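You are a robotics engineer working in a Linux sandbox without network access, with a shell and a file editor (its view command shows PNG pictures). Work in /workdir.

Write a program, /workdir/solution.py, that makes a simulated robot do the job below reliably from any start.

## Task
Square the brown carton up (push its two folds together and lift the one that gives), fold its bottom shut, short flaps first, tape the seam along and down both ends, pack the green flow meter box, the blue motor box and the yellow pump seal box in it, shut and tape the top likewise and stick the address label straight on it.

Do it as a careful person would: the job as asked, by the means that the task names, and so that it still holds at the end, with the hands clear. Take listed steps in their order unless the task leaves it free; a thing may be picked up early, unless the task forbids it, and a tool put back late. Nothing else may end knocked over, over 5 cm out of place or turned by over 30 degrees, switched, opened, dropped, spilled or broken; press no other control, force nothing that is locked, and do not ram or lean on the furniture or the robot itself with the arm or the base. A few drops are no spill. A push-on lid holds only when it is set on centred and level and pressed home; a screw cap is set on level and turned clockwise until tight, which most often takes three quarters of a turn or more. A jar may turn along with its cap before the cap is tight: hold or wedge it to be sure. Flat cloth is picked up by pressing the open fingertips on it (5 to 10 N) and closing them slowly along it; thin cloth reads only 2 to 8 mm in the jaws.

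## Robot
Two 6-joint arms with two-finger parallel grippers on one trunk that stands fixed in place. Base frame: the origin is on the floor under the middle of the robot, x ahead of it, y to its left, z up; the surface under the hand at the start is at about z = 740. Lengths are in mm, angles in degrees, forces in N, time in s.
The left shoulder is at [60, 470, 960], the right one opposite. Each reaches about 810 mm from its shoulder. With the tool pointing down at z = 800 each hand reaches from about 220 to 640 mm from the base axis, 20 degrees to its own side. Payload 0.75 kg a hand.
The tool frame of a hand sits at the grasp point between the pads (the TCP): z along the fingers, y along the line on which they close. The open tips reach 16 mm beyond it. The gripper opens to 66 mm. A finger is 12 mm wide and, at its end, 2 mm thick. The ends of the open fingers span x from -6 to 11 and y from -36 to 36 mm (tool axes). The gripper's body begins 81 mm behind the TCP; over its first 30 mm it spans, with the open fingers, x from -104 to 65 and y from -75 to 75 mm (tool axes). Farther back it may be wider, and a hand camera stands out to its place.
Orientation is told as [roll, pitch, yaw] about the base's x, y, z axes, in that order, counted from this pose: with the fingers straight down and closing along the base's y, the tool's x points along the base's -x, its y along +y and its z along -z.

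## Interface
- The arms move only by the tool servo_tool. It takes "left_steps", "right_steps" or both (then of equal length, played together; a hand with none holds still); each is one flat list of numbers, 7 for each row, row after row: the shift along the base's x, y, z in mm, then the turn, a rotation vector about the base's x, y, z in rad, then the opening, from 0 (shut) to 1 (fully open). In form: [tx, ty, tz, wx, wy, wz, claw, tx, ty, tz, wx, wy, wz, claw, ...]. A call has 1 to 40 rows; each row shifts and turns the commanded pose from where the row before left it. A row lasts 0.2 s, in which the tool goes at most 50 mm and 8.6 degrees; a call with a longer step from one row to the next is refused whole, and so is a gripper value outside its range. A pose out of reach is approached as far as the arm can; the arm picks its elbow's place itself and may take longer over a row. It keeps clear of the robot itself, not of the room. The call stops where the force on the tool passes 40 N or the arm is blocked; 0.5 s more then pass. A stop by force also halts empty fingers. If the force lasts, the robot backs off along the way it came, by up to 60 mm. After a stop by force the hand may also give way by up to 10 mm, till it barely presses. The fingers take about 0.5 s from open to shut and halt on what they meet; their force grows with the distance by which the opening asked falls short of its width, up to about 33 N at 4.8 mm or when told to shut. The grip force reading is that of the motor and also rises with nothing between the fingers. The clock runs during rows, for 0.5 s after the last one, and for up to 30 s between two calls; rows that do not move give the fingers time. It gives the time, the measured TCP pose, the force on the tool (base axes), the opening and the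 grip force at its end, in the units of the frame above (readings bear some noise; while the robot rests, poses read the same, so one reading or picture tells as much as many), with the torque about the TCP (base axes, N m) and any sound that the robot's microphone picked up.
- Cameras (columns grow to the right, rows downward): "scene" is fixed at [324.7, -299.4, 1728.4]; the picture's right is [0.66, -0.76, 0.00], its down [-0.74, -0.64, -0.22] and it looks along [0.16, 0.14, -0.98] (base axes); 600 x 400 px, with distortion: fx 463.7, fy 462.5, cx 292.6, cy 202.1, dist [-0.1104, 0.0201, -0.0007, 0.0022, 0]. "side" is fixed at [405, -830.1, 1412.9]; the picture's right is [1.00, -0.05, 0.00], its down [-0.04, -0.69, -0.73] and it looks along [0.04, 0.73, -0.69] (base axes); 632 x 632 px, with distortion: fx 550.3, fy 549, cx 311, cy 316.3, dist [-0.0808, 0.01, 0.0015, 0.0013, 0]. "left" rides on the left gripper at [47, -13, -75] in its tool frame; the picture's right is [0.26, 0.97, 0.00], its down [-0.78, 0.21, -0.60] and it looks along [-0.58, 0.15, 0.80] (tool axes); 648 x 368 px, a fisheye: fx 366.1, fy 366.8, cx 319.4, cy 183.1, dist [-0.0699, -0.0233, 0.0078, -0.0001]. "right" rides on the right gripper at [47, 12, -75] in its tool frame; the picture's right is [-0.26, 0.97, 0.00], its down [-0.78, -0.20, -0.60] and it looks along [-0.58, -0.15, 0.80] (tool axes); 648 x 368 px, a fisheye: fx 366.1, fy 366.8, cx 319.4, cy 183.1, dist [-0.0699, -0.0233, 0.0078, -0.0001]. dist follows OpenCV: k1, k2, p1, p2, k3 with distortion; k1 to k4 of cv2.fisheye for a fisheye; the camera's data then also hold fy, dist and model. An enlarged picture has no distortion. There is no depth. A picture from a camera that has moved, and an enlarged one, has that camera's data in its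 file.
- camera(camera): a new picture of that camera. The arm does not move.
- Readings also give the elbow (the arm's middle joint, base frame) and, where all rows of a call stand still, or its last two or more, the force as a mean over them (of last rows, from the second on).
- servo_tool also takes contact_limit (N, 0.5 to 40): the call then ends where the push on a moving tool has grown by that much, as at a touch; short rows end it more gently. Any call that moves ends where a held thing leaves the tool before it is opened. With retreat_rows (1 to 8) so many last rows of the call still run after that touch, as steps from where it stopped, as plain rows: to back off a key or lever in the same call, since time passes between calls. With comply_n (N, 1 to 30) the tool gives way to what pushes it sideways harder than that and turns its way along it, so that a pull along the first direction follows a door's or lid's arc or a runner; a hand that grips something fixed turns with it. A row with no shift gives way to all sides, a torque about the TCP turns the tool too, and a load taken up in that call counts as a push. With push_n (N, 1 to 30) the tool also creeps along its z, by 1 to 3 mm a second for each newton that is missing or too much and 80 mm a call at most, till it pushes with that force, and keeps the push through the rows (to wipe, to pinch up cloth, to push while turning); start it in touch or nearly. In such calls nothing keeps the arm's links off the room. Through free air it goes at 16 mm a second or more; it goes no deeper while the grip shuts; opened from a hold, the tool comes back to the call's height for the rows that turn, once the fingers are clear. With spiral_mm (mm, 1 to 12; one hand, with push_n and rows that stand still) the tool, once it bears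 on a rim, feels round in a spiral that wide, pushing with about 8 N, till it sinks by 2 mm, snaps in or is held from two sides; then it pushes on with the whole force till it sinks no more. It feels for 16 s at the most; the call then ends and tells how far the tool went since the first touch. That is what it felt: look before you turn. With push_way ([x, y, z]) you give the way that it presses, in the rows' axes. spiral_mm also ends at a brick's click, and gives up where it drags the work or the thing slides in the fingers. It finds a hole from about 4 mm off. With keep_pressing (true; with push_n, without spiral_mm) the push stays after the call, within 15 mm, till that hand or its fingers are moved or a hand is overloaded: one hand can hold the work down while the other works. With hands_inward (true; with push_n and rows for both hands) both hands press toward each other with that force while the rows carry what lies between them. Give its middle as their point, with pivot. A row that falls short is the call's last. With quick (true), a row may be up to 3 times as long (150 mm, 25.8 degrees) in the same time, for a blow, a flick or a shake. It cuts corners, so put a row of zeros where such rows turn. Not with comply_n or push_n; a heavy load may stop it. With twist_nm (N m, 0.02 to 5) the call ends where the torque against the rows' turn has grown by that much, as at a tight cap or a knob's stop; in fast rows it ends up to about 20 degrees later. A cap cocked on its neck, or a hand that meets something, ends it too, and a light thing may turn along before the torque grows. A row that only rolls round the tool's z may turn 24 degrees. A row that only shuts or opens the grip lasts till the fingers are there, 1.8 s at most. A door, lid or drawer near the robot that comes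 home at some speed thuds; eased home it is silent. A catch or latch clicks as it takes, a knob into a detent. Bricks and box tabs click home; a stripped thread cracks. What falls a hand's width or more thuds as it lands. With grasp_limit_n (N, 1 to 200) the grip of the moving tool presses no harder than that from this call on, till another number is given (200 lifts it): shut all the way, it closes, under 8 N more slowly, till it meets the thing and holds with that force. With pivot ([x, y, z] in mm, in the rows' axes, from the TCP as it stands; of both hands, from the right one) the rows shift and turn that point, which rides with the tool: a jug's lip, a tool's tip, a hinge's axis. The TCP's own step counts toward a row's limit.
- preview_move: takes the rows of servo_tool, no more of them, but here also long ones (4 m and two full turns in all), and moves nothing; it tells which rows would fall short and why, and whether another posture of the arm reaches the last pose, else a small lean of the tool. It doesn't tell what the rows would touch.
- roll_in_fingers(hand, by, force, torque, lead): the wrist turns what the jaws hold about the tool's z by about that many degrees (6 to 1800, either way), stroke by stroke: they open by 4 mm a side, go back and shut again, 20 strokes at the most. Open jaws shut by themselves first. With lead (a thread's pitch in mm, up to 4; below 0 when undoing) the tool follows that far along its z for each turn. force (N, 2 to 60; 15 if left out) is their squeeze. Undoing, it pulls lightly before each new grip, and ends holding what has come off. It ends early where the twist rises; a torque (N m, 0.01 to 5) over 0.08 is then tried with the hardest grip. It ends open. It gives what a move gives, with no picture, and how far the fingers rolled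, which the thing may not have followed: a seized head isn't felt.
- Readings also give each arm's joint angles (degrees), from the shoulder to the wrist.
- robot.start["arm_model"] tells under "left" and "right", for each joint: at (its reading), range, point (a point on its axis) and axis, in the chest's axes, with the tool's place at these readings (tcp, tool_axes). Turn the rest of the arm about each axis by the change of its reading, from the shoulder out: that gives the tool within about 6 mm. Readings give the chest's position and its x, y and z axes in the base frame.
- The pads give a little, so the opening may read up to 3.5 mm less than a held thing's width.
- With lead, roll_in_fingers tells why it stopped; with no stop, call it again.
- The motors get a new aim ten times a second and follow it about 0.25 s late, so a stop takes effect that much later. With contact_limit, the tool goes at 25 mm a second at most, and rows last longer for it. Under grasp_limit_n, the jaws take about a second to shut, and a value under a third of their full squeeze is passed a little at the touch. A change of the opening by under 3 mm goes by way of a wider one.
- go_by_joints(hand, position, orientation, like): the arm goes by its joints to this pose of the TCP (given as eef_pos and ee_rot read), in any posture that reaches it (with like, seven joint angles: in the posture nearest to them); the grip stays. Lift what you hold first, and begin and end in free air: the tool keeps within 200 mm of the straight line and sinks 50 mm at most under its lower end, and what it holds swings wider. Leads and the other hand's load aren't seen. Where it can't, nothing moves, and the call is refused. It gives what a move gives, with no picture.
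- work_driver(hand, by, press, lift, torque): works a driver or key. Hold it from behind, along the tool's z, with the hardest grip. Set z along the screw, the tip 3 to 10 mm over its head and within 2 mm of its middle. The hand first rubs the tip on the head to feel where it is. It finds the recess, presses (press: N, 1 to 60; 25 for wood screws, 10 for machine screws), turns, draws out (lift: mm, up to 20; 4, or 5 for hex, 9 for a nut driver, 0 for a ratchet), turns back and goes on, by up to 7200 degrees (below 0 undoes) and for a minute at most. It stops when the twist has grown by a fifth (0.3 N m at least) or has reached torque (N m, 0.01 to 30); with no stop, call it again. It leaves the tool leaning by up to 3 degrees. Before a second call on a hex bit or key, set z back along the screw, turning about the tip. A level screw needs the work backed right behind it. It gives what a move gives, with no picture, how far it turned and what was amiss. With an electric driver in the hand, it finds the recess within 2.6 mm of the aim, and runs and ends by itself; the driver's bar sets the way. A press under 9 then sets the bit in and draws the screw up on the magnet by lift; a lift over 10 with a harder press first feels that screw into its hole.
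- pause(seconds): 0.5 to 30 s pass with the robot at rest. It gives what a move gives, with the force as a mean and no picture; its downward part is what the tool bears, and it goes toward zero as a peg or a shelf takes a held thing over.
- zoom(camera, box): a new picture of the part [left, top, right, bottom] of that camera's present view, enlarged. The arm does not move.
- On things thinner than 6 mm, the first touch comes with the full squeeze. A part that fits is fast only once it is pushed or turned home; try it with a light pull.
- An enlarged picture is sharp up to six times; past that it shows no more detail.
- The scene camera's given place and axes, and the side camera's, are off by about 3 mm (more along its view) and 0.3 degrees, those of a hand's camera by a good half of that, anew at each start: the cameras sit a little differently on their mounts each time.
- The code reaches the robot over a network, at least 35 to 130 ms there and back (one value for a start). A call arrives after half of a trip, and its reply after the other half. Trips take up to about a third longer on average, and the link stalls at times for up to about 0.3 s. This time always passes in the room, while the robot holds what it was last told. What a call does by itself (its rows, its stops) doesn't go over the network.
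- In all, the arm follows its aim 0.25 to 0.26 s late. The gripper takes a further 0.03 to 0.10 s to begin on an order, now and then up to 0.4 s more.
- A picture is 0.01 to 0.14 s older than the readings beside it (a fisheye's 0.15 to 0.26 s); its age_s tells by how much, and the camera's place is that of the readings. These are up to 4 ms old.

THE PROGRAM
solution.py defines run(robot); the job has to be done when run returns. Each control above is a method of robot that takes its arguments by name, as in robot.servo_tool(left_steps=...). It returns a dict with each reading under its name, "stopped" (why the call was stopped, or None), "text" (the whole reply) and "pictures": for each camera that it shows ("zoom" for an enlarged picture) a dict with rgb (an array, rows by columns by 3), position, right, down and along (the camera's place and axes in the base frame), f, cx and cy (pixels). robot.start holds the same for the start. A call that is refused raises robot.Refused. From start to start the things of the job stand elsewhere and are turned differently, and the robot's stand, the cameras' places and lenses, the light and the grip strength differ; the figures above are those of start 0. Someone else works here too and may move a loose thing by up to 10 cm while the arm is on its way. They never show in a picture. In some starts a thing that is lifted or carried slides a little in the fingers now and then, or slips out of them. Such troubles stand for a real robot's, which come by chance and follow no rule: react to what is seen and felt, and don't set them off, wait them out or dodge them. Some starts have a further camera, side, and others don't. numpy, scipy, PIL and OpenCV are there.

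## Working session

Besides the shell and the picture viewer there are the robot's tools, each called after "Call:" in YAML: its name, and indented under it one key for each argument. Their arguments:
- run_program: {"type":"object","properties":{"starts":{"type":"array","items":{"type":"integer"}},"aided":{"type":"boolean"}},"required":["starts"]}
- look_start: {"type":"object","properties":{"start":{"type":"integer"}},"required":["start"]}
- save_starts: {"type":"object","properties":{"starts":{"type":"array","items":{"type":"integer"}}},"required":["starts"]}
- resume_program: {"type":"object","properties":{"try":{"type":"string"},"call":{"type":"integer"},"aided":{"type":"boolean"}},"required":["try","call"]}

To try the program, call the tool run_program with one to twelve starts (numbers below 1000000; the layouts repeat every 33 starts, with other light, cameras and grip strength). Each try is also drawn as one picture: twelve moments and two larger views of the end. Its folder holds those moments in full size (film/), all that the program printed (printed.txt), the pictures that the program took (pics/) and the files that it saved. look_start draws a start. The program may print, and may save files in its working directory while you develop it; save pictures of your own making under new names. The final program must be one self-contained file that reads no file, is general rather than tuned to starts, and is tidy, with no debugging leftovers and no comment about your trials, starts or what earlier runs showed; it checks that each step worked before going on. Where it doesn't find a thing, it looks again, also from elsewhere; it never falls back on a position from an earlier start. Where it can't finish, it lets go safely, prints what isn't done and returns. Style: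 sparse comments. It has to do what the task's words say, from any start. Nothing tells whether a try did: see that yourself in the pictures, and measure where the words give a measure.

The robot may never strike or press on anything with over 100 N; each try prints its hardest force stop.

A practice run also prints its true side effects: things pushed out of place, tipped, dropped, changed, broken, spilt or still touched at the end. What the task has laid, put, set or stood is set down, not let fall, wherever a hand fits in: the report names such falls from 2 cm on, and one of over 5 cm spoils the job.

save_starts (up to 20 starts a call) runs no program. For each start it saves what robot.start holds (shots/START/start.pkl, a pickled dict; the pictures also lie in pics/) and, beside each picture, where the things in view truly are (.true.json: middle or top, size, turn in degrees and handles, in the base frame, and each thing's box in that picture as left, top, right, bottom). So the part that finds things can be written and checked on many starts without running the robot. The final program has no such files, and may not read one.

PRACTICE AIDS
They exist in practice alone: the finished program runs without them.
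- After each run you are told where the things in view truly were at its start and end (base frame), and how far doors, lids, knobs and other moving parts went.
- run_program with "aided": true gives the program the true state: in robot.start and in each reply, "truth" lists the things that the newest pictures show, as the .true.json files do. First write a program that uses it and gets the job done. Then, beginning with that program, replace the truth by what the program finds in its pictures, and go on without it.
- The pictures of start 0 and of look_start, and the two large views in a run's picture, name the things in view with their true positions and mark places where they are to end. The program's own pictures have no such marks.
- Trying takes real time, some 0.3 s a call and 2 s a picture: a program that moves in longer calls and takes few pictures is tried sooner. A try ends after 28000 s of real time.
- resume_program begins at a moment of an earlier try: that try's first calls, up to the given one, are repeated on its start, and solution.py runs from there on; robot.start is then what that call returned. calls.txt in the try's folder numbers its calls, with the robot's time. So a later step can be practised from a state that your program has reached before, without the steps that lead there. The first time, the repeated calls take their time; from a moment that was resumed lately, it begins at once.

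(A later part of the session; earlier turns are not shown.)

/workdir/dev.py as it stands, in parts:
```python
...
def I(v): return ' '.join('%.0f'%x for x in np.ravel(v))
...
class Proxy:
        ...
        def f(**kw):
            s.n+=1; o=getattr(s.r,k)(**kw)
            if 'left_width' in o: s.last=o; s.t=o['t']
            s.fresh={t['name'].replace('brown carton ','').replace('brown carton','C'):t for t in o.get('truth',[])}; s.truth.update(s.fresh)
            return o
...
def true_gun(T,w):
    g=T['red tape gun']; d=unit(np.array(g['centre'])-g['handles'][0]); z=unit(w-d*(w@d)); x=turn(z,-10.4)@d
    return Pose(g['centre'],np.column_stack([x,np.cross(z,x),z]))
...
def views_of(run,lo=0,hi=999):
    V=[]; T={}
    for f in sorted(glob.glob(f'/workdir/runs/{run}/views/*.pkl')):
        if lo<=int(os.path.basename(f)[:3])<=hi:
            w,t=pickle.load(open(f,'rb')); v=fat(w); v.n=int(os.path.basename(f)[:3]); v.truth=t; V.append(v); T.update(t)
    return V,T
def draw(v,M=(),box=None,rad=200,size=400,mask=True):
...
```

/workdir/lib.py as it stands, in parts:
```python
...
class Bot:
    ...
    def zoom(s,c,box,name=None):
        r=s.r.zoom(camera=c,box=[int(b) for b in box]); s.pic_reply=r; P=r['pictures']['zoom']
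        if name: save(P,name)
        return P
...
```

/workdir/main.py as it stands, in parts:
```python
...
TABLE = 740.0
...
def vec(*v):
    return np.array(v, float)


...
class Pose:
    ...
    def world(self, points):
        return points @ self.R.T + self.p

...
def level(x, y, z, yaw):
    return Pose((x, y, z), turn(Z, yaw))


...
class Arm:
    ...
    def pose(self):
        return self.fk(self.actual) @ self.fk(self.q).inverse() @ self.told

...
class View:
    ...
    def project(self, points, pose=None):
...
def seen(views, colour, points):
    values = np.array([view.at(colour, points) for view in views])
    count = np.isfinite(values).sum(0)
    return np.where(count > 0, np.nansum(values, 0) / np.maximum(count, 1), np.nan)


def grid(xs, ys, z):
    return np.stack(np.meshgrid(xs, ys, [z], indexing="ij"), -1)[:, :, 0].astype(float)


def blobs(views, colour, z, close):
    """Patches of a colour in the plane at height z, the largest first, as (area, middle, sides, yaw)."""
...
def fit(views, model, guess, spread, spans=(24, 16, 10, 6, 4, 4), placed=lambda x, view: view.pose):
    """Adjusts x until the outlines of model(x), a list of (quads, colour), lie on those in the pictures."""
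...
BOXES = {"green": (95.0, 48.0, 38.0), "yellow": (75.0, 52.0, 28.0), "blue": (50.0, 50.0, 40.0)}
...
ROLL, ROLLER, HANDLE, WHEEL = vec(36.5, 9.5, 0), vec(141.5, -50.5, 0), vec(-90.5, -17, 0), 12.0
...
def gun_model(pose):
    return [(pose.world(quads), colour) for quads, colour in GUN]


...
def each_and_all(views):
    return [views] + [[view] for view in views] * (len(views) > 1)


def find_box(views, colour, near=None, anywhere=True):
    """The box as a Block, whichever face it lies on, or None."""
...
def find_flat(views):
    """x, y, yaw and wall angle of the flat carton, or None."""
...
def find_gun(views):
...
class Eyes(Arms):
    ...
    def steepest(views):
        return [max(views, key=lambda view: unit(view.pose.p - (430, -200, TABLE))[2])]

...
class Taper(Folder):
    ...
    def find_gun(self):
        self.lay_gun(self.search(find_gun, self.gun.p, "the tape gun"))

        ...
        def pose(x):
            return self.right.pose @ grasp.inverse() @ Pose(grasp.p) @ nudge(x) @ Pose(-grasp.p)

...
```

```bash
cd /workdir && for s in 1 23; do W=230 ./rl 077 $s | awk '/MARK shut1/{f=1} f' | grep "roll:\|lay_strip" | sed -n '5,19p' | sed 's/| c \([0-9]*\) \([-0-9]*\) 871 y\([0-9]*\) t90/c\1,\2,\3/; s/bb=[0-9]*//; s/fb=[0-9]*//; s/[lr]b=[0-9]*//g; s/  */ /g'; echo; done
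```

```text
#281 406s lay_strip:1815 L 356 -97 942 e 1 6 0 r0 w50 f19 F 0 0 -11 c392,-124,148 G 151 9 18 13 -2 est 150 0 23 13 -0 
#283 408s lay_strip:1817 R 517 -191 1047 e 1 0 -4 r1 w22 f14 c392,-124,148 G 139 -0 -63 13 1 est 138 -0 -59 13 0 
#284 408s lay_strip:1817 R 517 -191 1047 e -1 -0 0 r0 w22 f15 c392,-124,148 G 140 -1 -59 13 1 est 138 -0 -55 13 -0 
#285 410s roll:1800 R 502 -182 1047 e -4 4 -1 r5 w23 f18 F -4 3 0 c392,-124,148 G 121 5 -62 15 -1 est 101 4 -56 9 -1 
#286 410s roll:1800 R 502 -182 1052 e -5 4 -1 r6 w24 f14 F -5 3 0 c392,-124,148 G 121 5 -57 14 -0 est 99 4 -51 8 -1 
#287 411s roll:1800 R 502 -182 1057 e -5 5 -2 r7 w24 f14 F -6 4 0 | c 392 -124 872 y148 t90 G 122 4 -53 15 0 est 97 5 -47 8 -1 heard: rip
#288 413s roll:1800 R 502 -182 1081 e -6 5 -1 r7 w24 f14 F -6 4 0 | c 392 -124 872 y148 t90 G 120 5 -30 15 -0 est 95 5 -22 7 -1 
#289 413s roll:1800 R 502 -182 1086 e -6 6 -1 r8 w25 f16 F -7 5 0 | c 392 -124 872 y148 t90 G 121 6 -25 15 -0 est 92 6 -17 7 -1 
#290 414s roll:1800 R 502 -182 1095 e -8 7 -0 r8 w25 f15 F -7 5 0 | c 392 -124 872 y148 t90 G 122 5 -14 16 0 est 89 6 -7 6 -1 heard: rip
#291 416s lay_strip:1819 R 490 -173 1114 e 1 -4 -12 r2 w23 f13 F -1 1 -6 c392,-124,148 G 123 -12 -7 17 3 est 106 -8 -0 12 2 
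#292 417s roll:1800 R 477 -165 1114 e 7 -13 -15 r3 w23 f18 F -1 1 -8 c392,-124,148 G 120 -17 -10 18 3 est 103 -14 -3 13 2 
#293 418s roll:1800 R 472 -162 1114 e 7 -14 -18 r3 w23 f18 F -1 1 -10 c392,-124,148 G 123 -21 -12 20 4 est 98 -17 -6 13 3 
#294 419s roll:1800 R 468 -159 1114 e 9 -19 -20 r4 w23 f17 F -1 1 -12 c392,-124,148 G 121 -25 -14 20 5 est 98 -21 -7 13 3 
#295 420s roll:1800 R 463 -156 1114 e 11 -22 -26 r5 w24 f21 F -1 1 -13 c391,-125,147 G 119 -27 -19 20 5 est 95 -25 -13 13 4 
#296 421s roll:1800 R 442 -142 1114 e 18 -28 -27 r6 w26 f22 F -1 1 -13 c384,-128,145 G 123 -20 -17 25 6 est 82 -28 -14 14 4 

#220 334s lay_strip:1815 L 354 -100 942 e -2 2 -2 r1 w50 f14 F 0 0 -11 c404,-127,149 G 151 2 25 14 -2 est 149 -1 23 13 -0 
#222 335s lay_strip:1817 R 515 -190 1054 e -3 -1 -2 r0 w22 f16 c404,-127,149 G 139 -6 -55 14 0 est 137 -3 -56 13 0 
#223 336s lay_strip:1817 R 515 -190 1054 e -1 -0 5 r1 w22 f15 c404,-127,149 G 141 -2 -49 14 -1 est 138 1 -50 13 -1 
#224 337s lay_strip:1817 R 515 -190 1054 e 0 -0 0 r0 w22 f17 c404,-127,149 G 140 -2 -53 13 -0 est 138 0 -55 13 -0 
#225 338s roll:1800 R 499 -181 1054 e -2 0 -2 r5 w22 f19 F -4 3 0 c404,-127,149 G 121 -3 -57 14 -0 est 106 -0 -57 9 -0 
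#226 339s roll:1800 R 499 -181 1059 e -4 1 -5 r6 w23 f15 F -5 3 0 c404,-127,149 G 120 -1 -55 15 -1 est 101 0 -55 8 -0 
#227 340s roll:1800 R 499 -181 1064 e -5 2 -4 r6 w23 f16 F -6 4 0 | c 402 -128 872 y149 t90 G 121 1 -51 15 -1 est 98 1 -49 8 -0 heard: rip
#228 342s roll:1800 R 499 -181 1088 e -4 2 -4 r7 w23 f16 F -6 4 0 | c 402 -128 872 y149 t90 G 120 -0 -27 14 -0 est 98 1 -25 7 -0 heard: rip
#229 342s roll:1800 R 499 -181 1102 e -4 3 -5 r7 w23 f15 F -6 4 0 | c 401 -128 872 y149 t90 G 121 3 -14 14 -1 est 97 2 -12 7 -0 heard: rip
#230 344s lay_strip:1819 R 486 -174 1121 e 1 -2 -16 r3 w22 f15 F -1 1 -6 c403,-128,149 G 121 -8 -4 17 1 est 105 -8 -4 12 2 
#231 345s roll:1800 R 473 -166 1121 e 8 -12 -21 r3 w22 f20 F -1 1 -8 c403,-128,149 G 122 -17 -8 19 2 est 105 -16 -8 13 3 
#232 346s roll:1800 R 468 -163 1121 e 11 -17 -24 r4 w22 f19 F -1 1 -10 c402,-128,149 G 122 -21 -11 19 3 est 104 -20 -11 13 3 
#233 347s roll:1800 R 464 -161 1121 e 11 -19 -26 r5 w23 f18 F -1 1 -12 | c 402 -128 872 y149 t90 G 120 -22 -14 20 3 est 99 -24 -14 13 4 
#234 348s roll:1800 R 459 -158 1121 e 13 -23 -29 r6 w23 f18 F -1 1 -13 | c 400 -129 872 y149 t90 G 120 -27 -17 20 4 est 98 -29 -16 13 5 
#235 350s roll:1800 R 437 -145 1121 e 22 -30 -29 r6 w24 f22 F -1 1 -13 | c 394 -133 873 y147 t90 bt=4 G 121 -21 -16 23 5 est 87 -32 -16 15 5 
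```

```bash
cd /workdir && ls v | head -30; ls runs/077_start7/views | tr '\n' ' ' | cut -c1-1500; grep -l '"zoom"\|zoom' -r runs/*/calls.txt | tail -8
```

```text
a.png
b.png
cal.pkl
s.png
scene0.png
scene1.png
scene2.png
scene3.png
002_scene.pkl 003_side.pkl 004_scene.pkl 005_side.pkl 008_left.pkl 009_right.pkl 012_left.pkl 013_right.pkl 016_left.pkl 017_right.pkl 020_left.pkl 021_right.pkl 024_left.pkl 025_right.pkl 028_left.pkl 029_right.pkl 033_left.pkl 034_right.pkl 036_scene.pkl 037_side.pkl 038_scene.pkl 039_side.pkl 040_scene.pkl 041_side.pkl 042_scene.pkl 043_side.pkl 044_scene.pkl 045_side.pkl 046_scene.pkl 047_side.pkl 049_scene.pkl 050_side.pkl 051_scene.pkl 052_side.pkl 053_scene.pkl 054_side.pkl 056_scene.pkl 057_side.pkl 058_left.pkl 070_scene.pkl 071_side.pkl 073_scene.pkl 074_side.pkl 075_left.pkl 087_scene.pkl 088_side.pkl 090_scene.pkl 091_side.pkl 098_scene.pkl 099_side.pkl 100_scene.pkl 101_side.pkl 103_scene.pkl 104_side.pkl 115_scene.pkl 116_side.pkl 118_scene.pkl 119_side.pkl 136_scene.pkl 137_side.pkl 139_scene.pkl 140_side.pkl 142_scene.pkl 143_side.pkl 152_scene.pkl 153_side.pkl 155_scene.pkl 156_side.pkl 158_scene.pkl 159_side.pkl 173_scene.pkl 174_side.pkl 176_scene.pkl 177_side.pkl 210_scene.pkl 211_side.pkl 213_scene.pkl 214_side.pkl 215_scene.pkl 216_side.pkl 218_scene.pkl 219_side.pkl 227_scene.pkl 228_side.pkl 229_left.pkl 233_left.pkl 274_scene.pkl 275_side.pkl 285_scene.pkl 286_side.pkl 287_scene.pkl 288_side.pkl 289_scene.pkl 290_side.pkl 291_scene.pkl 292_side.pkl 293_scene.pkl 294_side.pkl 295_scene.pkl 296_side.pkl 297_scene.pkl 298_side.pkl 299_scene.pkl 300_side.pkl 
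runs/053_start5/calls.txt
runs/054_start5/calls.txt
runs/055_start5/calls.txt
runs/056_start5/calls.txt
runs/057_start5/calls.txt
runs/058_start5/calls.txt
runs/059_start5/calls.txt
runs/071_start3/calls.txt
```

```bash
cd /workdir && cat > t22.py <<'EOF'
from dev import *
V,T=views_of('077_start7',227,233)
out=[]
for v in V:
    E=v.est['right']@v.est['held']['right'][1].pose
    G=true_gun(v.truth,E.w) if 'red tape gun' in v.truth else E
    out.append(draw(v,gun_model(G) if v.name=='left' else (),G(70,-25,0),130,600,False))
    print(v.name,v.n)
cv2.imwrite('v/s.png',np.vstack([np.hstack(out[:2]),np.hstack(out[2:4])]))
EOF
./py t22.py; grep -n zoom runs/071_start3/calls.txt runs/053_start5/calls.txt | cut -c1-160 | head; ls runs/071_start3/pics | grep zoom; ls runs/04[3-9]_start5/pics 2>/dev/null | grep zoom | tail
```

```text
scene 227
side 228
left 229
left 233
runs/071_start3/calls.txt:96:96 141.5 s zoom
runs/053_start5/calls.txt:65:65 98.2 s zoom
runs/053_start5/calls.txt:92:92 191.5 s zoom
runs/053_start5/calls.txt:104:104 205.7 s zoom
runs/053_start5/calls.txt:130:130 254.9 s zoom
runs/053_start5/calls.txt:131:131 255.0 s zoom
runs/053_start5/calls.txt:135:135 259.4 s zoom
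runs/053_start5/calls.txt:136:136 259.6 s zoom
runs/053_start5/calls.txt:139:139 264.2 s zoom
runs/053_start5/calls.txt:140:140 264.3 s zoom
117_zoom.json
117_zoom.png
205_zoom.json
205_zoom.png
209_zoom.json
209_zoom.png
211_zoom.json
211_zoom.png
214_zoom.json
214_zoom.png
216_zoom.json
216_zoom.png
```

View /workdir/v/s.png

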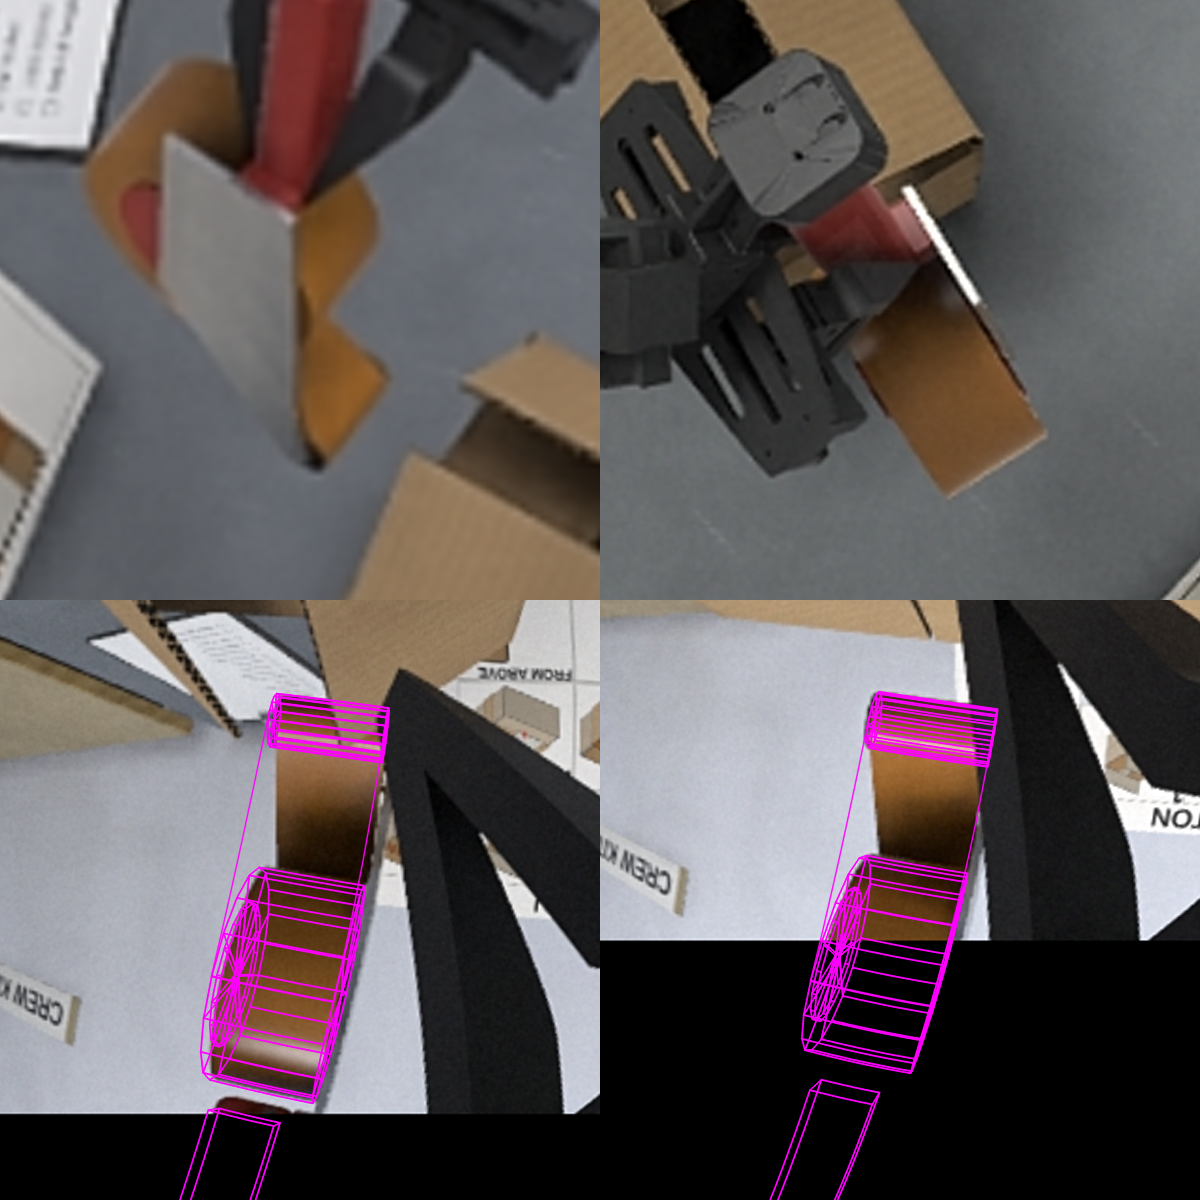

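```bash
cd /workdir && ls runs/0[4-5]*_start5/pics/*zoom.png 2>/dev/null | wc -l; cat > t23.py <<'EOF'
from dev import *
import json
from PIL import Image
fs=['runs/071_start3/pics/117_zoom.png']+sorted(glob.glob('runs/04[3-9]_start5/pics/*zoom.png'))
print(len(fs),[f[5:] for f in fs])
ims=[cv2.resize(cv2.imread(f),(300,300)) for f in fs[:20]]
ims+=[ims[0]*0]*(-len(ims)%5)
cv2.imwrite('v/s.png',np.vstack([np.hstack(ims[i:i+5]) for i in range(0,len(ims),5)]))
EOF
./py t23.py
```

```text
59
29 ['071_start3/pics/117_zoom.png', '044_start5/pics/164_zoom.png', '044_start5/pics/165_zoom.png', '044_start5/pics/169_zoom.png', '044_start5/pics/170_zoom.png', '044_start5/pics/174_zoom.png', '044_start5/pics/175_zoom.png', '046_start5/pics/185_zoom.png', '046_start5/pics/186_zoom.png', '047_start5/pics/195_zoom.png', '047_start5/pics/198_zoom.png', '047_start5/pics/201_zoom.png', '047_start5/pics/204_zoom.png', '047_start5/pics/206_zoom.png', '047_start5/pics/208_zoom.png', '047_start5/pics/210_zoom.png', '047_start5/pics/212_zoom.png', '048_start5/pics/198_zoom.png', '048_start5/pics/204_zoom.png', '048_start5/pics/207_zoom.png', '048_start5/pics/209_zoom.png', '048_start5/pics/211_zoom.png', '048_start5/pics/213_zoom.png', '048_start5/pics/215_zoom.png', '049_start5/pics/205_zoom.png', '049_start5/pics/209_zoom.png', '049_start5/pics/211_zoom.png', '049_start5/pics/214_zoom.png', '049_start5/pics/216_zoom.png']
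```

View /workdir/v/s.png

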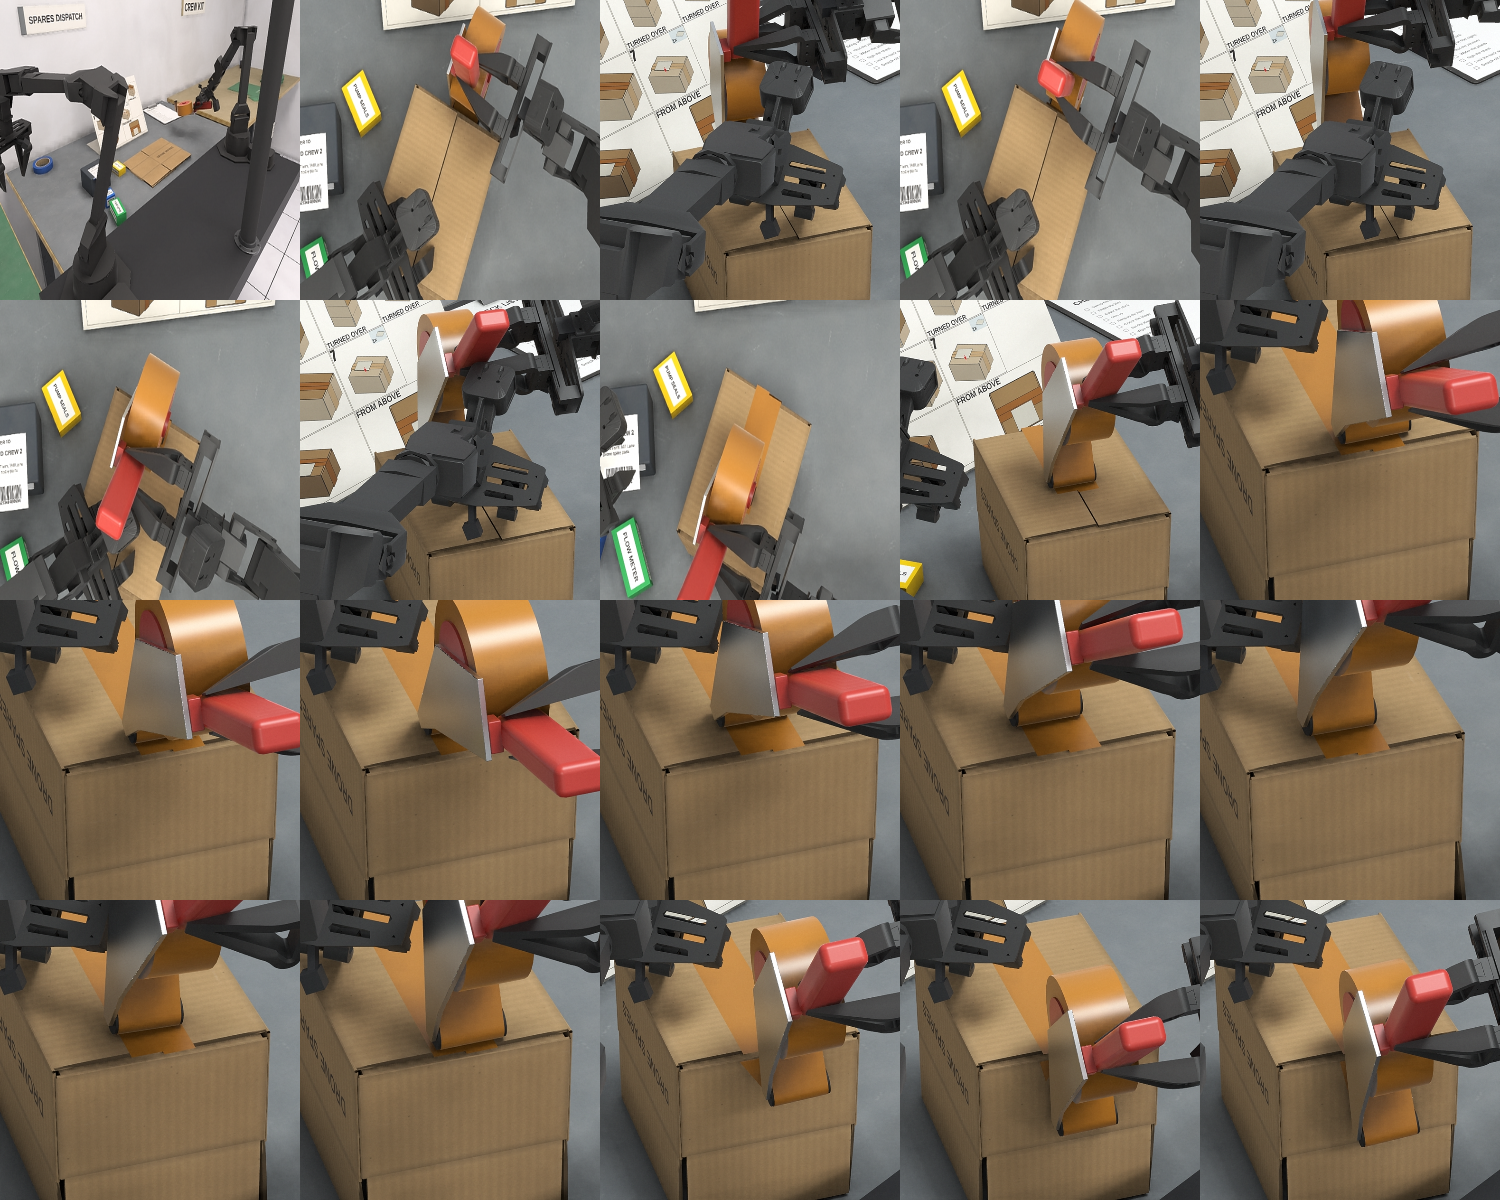

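```bash
cd /workdir && cat > t22.py <<'EOF'
from dev import *
out=[]
def rect(v,G,z):
    xs=np.arange(-60,180,.4); ys=np.arange(80,-90,-.4); P=np.stack(np.meshgrid(xs,ys),-1); P=np.dstack([P,np.full(P.shape[:2],z)]).reshape(-1,3)
    uv=v.project(G.world(P)).reshape(len(ys),len(xs),2).astype(np.float32)
    im=cv2.remap(v.data['rgb'][:,:,::-1].copy(),uv,None,cv2.INTER_CUBIC); f=lambda x,y:(int((x+60)/.4),int((80-y)/.4))
    for x in range(-40,180,20): cv2.putText(im,str(x),f(x-4,-84),0,.35,(0,255,255)); 
    for y in range(-80,80,20):
        cv2.putText(im,str(y),f(-59,y),0,.35,(0,255,255))
        for x in range(-40,180,20): cv2.circle(im,f(x,y),1,(0,255,255),-1)
    cv2.circle(im,f(*ROLLER[:2]),30,(255,0,255)); cv2.circle(im,f(*ROLL[:2]),132,(255,0,255)); return im
for run,lo,hi in(('077_start7',227,227),('077_start23',200,222),('077_start1',270,282)):
    for v in views_of(run,lo,hi)[0]:
        if 'right' in v.est['held'] and v.name in('scene','side') and 'red tape gun' in v.truth:
            E=v.est['right']@v.est['held']['right'][1].pose; G=true_gun(v.truth,E.w)
            if (v.pose.p-G.p)@G.w<-150: out.append(rect(v,G,-29))
V,T=views_of('077_start7',215,216)
for v in V:
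    if v is Eyes.steepest(V)[0]: out.append(rect(v,true_gun(v.truth,Z),-27))
out=out[-4:]; out+=[out[0]*0]*(4-len(out))
cv2.imwrite('v/s.png',np.vstack([np.hstack(out[:2]),np.hstack(out[2:4])]))
EOF
./py t22.py
```

```text
(no output)
```

View /workdir/v/s.png

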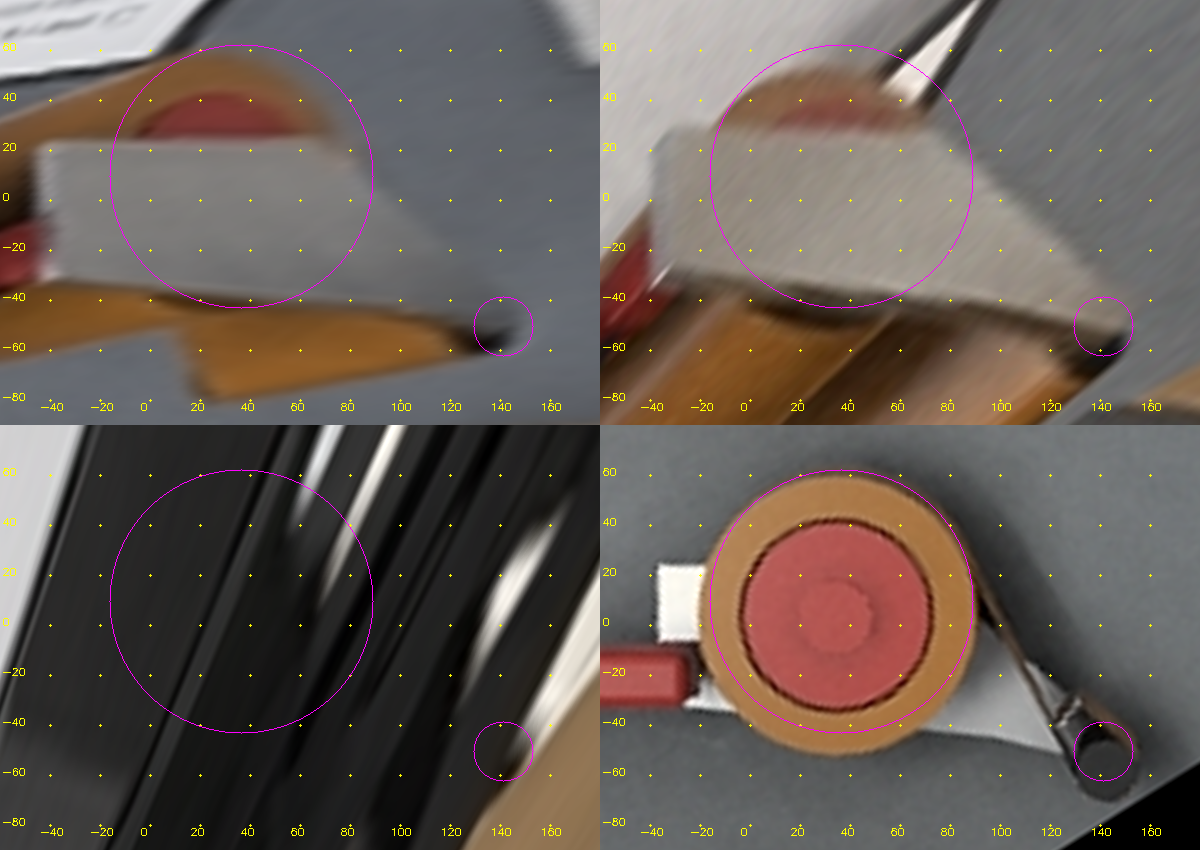

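```bash
cd /workdir && cat > t24.py <<'EOF'
from dev import *
out=[]
for st in (7,23,1):
    V,T=views_of(f'077_start{st}',{7:285,23:290,1:330}[st],999)
    V=[v for v in V if v.name in('scene','side')]
    for v in (V[:2] if st!=1 else V[-2:]):
        c=v.est['carton'].p if st==1 else vec(417,-33,871)
        out.append(draw(v,(),c+Z*30,170,450,False))
cv2.imwrite('v/s.png',np.vstack([np.hstack(out[::2]),np.hstack(out[1::2])]))
EOF
./py t24.py; ls runs/077_start7/film
```

```text
00_0s.png
01_57s.png
02_72s.png
03_108s.png
04_143s.png
05_206s.png
06_282s.png
07_320s.png
08_349s.png
09_425s.png
10_435s.png
11_436s.png
```

View /workdir/v/s.png

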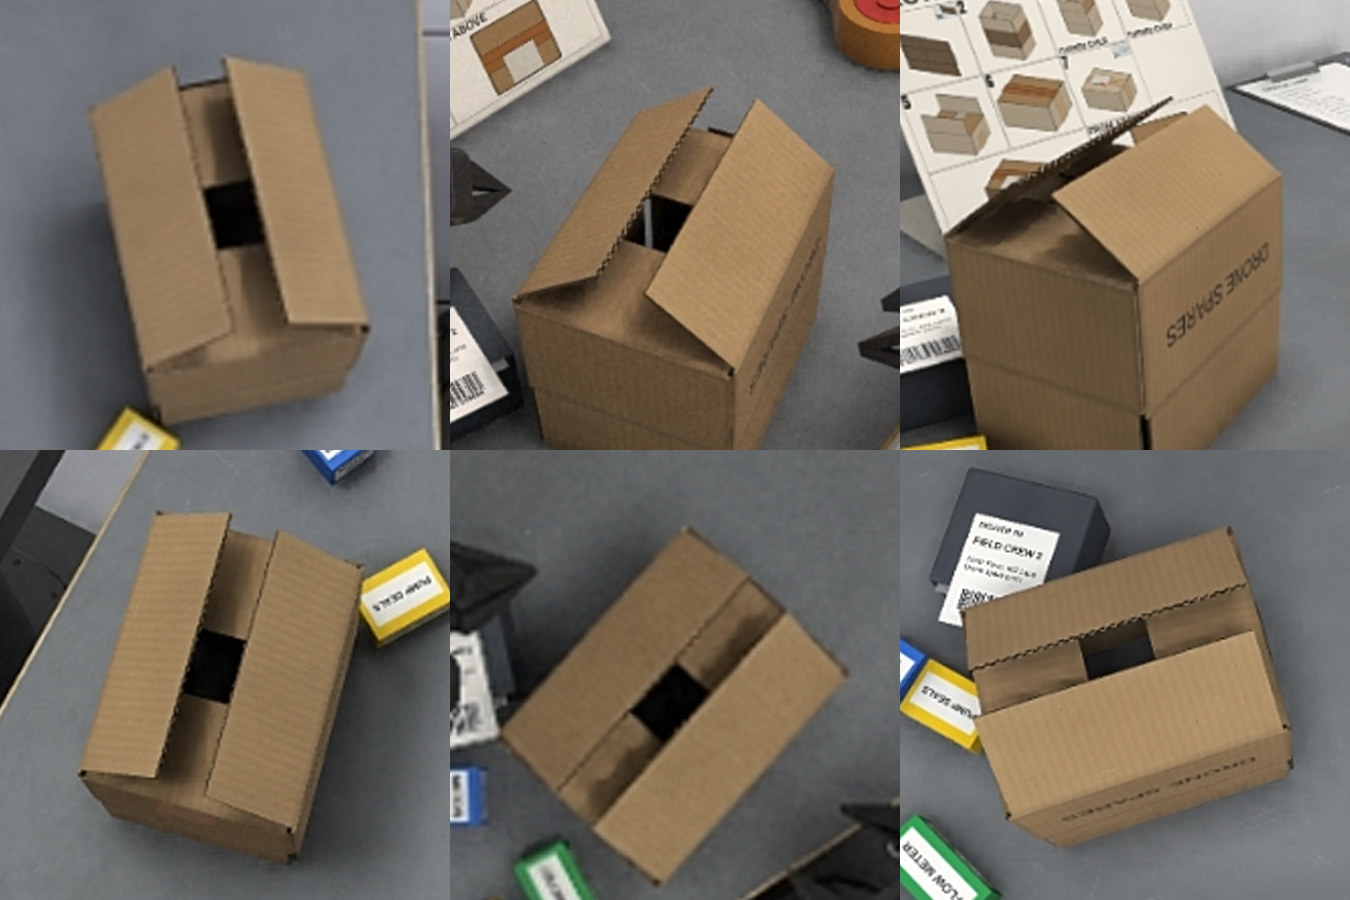

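```bash
cd /workdir && W=150 ./rl 077 0 | awk '/MARK shut1/{f=1} f' | sed 's/| c .*//' | head -24; cat > t25.py <<'EOF'
from dev import *
out=[]
for st,lo,hi in ((2,231,240),(0,249,256)):
    V,T=views_of(f'077_start{st}',lo,hi); V=[v for v in V if v.name in('scene','side')]; G=true_gun(T,Z); print(st,'true',I(G.p),I(G.yaw))
    for i in range(0,min(len(V),4),2):
        some=V[i:i+2]; g=find_gun(some); print(st,some[0].n,g and (I(g.p),I(g.yaw)))
        for s2 in each_and_all(some):
            print('   ',[v.name for v in s2],[(I(p[0]),I(p[1]),I(p[2])) for p in blobs(s2,'red',TABLE+56,3)[:3]])
        f=fit(some,lambda x:gun_model(level(x[0],x[1],TABLE+29,x[2])),(*G.p[:2],G.yaw),(20,20,15)); print('   from truth',I(f.x),f.share,f.length,np.round(seen(some,'red',G.world(grid(np.arange(-140,-35,10),[HANDLE[1]],14))),1).ravel())
    out+=[draw(v,gun_model(G),G.p,170,450) for v in V[:2]]
cv2.imwrite('v/s.png',np.vstack([np.hstack(out[::2]),np.hstack(out[1::2])]))
V,T=views_of('077_start11',0,45); F=[v for v in V if v.name in('scene','side')]; print([v.n for v in F])
for i in range(0,8,2):
    v=Eyes.steepest(F[i:i+2]); print(v[0].n,v[0].name,find_flat(v),[(c,b and (I(b.pose.p),I(b.pose.yaw),I(b.size),bool(find_box(v,c,b,False)))) for c in BOXES for b in [find_box(v,c)]])
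EOF
./py t25.py
```

```text
MARK shut1 248 t 361
  fit finder False 0.91 2067 404 -142 -32 2 52 83 55 84 0.0s 
#253 368s take_gun:1744 R 460 -660 854 e 1 -2 -2 r1 w66 f8 | C 450 -76 871 y148 
#256 381s search:859 R 272 -452 1092 e -3 -2 0 r0 w66 f6 
#258 388s search:863 R 318 -590 1044 e 1 2 1 r1 w66 f4 
#259 392s take_gun:1744 R 460 -661 854 e 2 -1 -1 r1 w66 f4 | C 450 -76 871 y148 
#262 407s search:859 R 272 -452 1092 e -2 -1 -1 r0 w66 f7 
#264 413s search:863 R 318 -590 1044 e 0 2 1 r0 w66 f5 
#265 418s take_gun:1744 R 460 -661 854 e 2 -0 -0 r0 w66 f9 | C 450 -76 871 y148 
#268 432s search:859 R 272 -452 1092 e -4 -2 1 r0 w66 f7 
#270 439s search:863 R 318 -590 1044 e 0 3 -0 r1 w66 f5 
#271 443s take_gun:1744 R 460 -660 854 e 0 -1 -1 r0 w66 f9 | C 450 -76 871 y148 
#274 457s search:859 R 272 -452 1092 e -1 -2 1 r0 w66 f7 
#276 464s search:863 R 318 -590 1044 e 0 3 1 r1 w66 f3 
#277 468s take_gun:1744 R 460 -660 854 e 0 -1 -3 r0 w66 f9 | C 450 -76 871 y148 
#280 482s search:859 R 272 -452 1092 e -2 -2 1 r0 w66 f7 
#282 489s search:863 R 318 -590 1044 e -1 2 2 r0 w66 f4 
TROUBLE Trouble('the right hand does not get hold of the tape gun') tape:1848 take_gun:1763
  fit finder False 0.89 2076 404 -142 -32 1 52 83 56 82 0.0s 
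#289 496s take_gun:1744 R 460 -660 854 e 2 -0 -3 r0 w66 f9 | C 450 -76 871 y148 
#292 509s search:859 R 272 -452 1092 e -2 -0 0 r0 w66 f6 
#294 516s search:863 R 318 -590 1044 e 0 3 3 r0 w66 f5 
#295 521s take_gun:1744 R 460 -661 854 e -0 -2 -2 r0 w66 f8 | C 450 -76 871 y148 
#298 534s search:859 R 272 -452 1092 e -1 -2 0 r0 w66 f6 
2 true 436 -568 769 20
2 231 None
    ['scene', 'side'] []
    ['scene'] []
    ['side'] [('3879', '358 -601', '130 38'), ('3640', '469 -544', '66 66')]
   from truth 438 -566 22 0.3721839647064276 1632.9342516130205 [0.5 0.5 0.5 0.5 0.5 0.5 0.5 0.5 0.5 0.5 0.5]
2 233 None
    ['scene', 'side'] []
    ['scene'] []
    ['side'] [('3888', '358 -601', '130 38'), ('3640', '469 -544', '66 66')]
   from truth 438 -566 22 0.36989744360712395 1621.1558149066218 [0.5 0.5 0.5 0.5 0.5 0.5 0.5 0.5 0.5 0.5 0.5]
0 true 476 -626 769 37
0 249 ('481 -622 769', '38')
    ['scene', 'side'] [('3748', '504 -592', '69 66'), ('1444', '440 -661', '66 31')]
    ['scene'] [('3686', '503 -591', '70 68'), ('1890', '441 -660', '69 32')]
    ['side'] [('3852', '504 -594', '69 69')]
   from truth 481 -622 38 0.6310804338659205 2599.5140028102546 [nan nan nan nan nan nan  1.  1.  1.  1.  1.]
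0 251 ('481 -622 769', '38')
    ['scene', 'side'] [('3748', '504 -592', '69 66'), ('1472', '440 -661', '66 31')]
    ['scene'] [('3686', '503 -591', '70 68'), ('1890', '441 -660', '69 32')]
    ['side'] [('3861', '504 -594', '69 69')]
   from truth 481 -622 38 0.6302235076685008 2601.1614446796525 [nan nan nan nan nan nan  1.  1.  1.  1.  1.]
[2, 3, 4, 5, 35, 36, 37, 38, 39, 40, 41, 42, 43, 44]
2 scene [ 392.35 -141.69  -91.82    2.52] [('green', ('351 129 759', '177', '95 48 38', True)), ('yellow', ('441 227 754', '-121', '75 52 28', False)), ('blue', ('428 14 760', '123', '50 50 40', False))]
4 scene [ 392.42 -141.74  -91.83    2.47] [('green', ('351 129 759', '178', '95 48 38', True)), ('yellow', ('441 227 754', '-121', '75 52 28', False)), ('blue', ('428 14 760', '-160', '50 50 40', False))]
35 scene [ 392.35 -141.7   -91.82    2.51] [('green', ('351 128 759', '177', '95 48 38', True)), ('yellow', ('438 227 754', '64', '75 52 28', False)), ('blue', ('428 14 760', '-160', '50 50 40', False))]
37 scene [ 392.36 -141.67  -91.82    2.56] [('green', ('351 129 759', '177', '95 48 38', True)), ('yellow', ('438 227 754', '64', '75 52 28', False)), ('blue', ('428 14 760', '110', '50 50 40', False))]
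```

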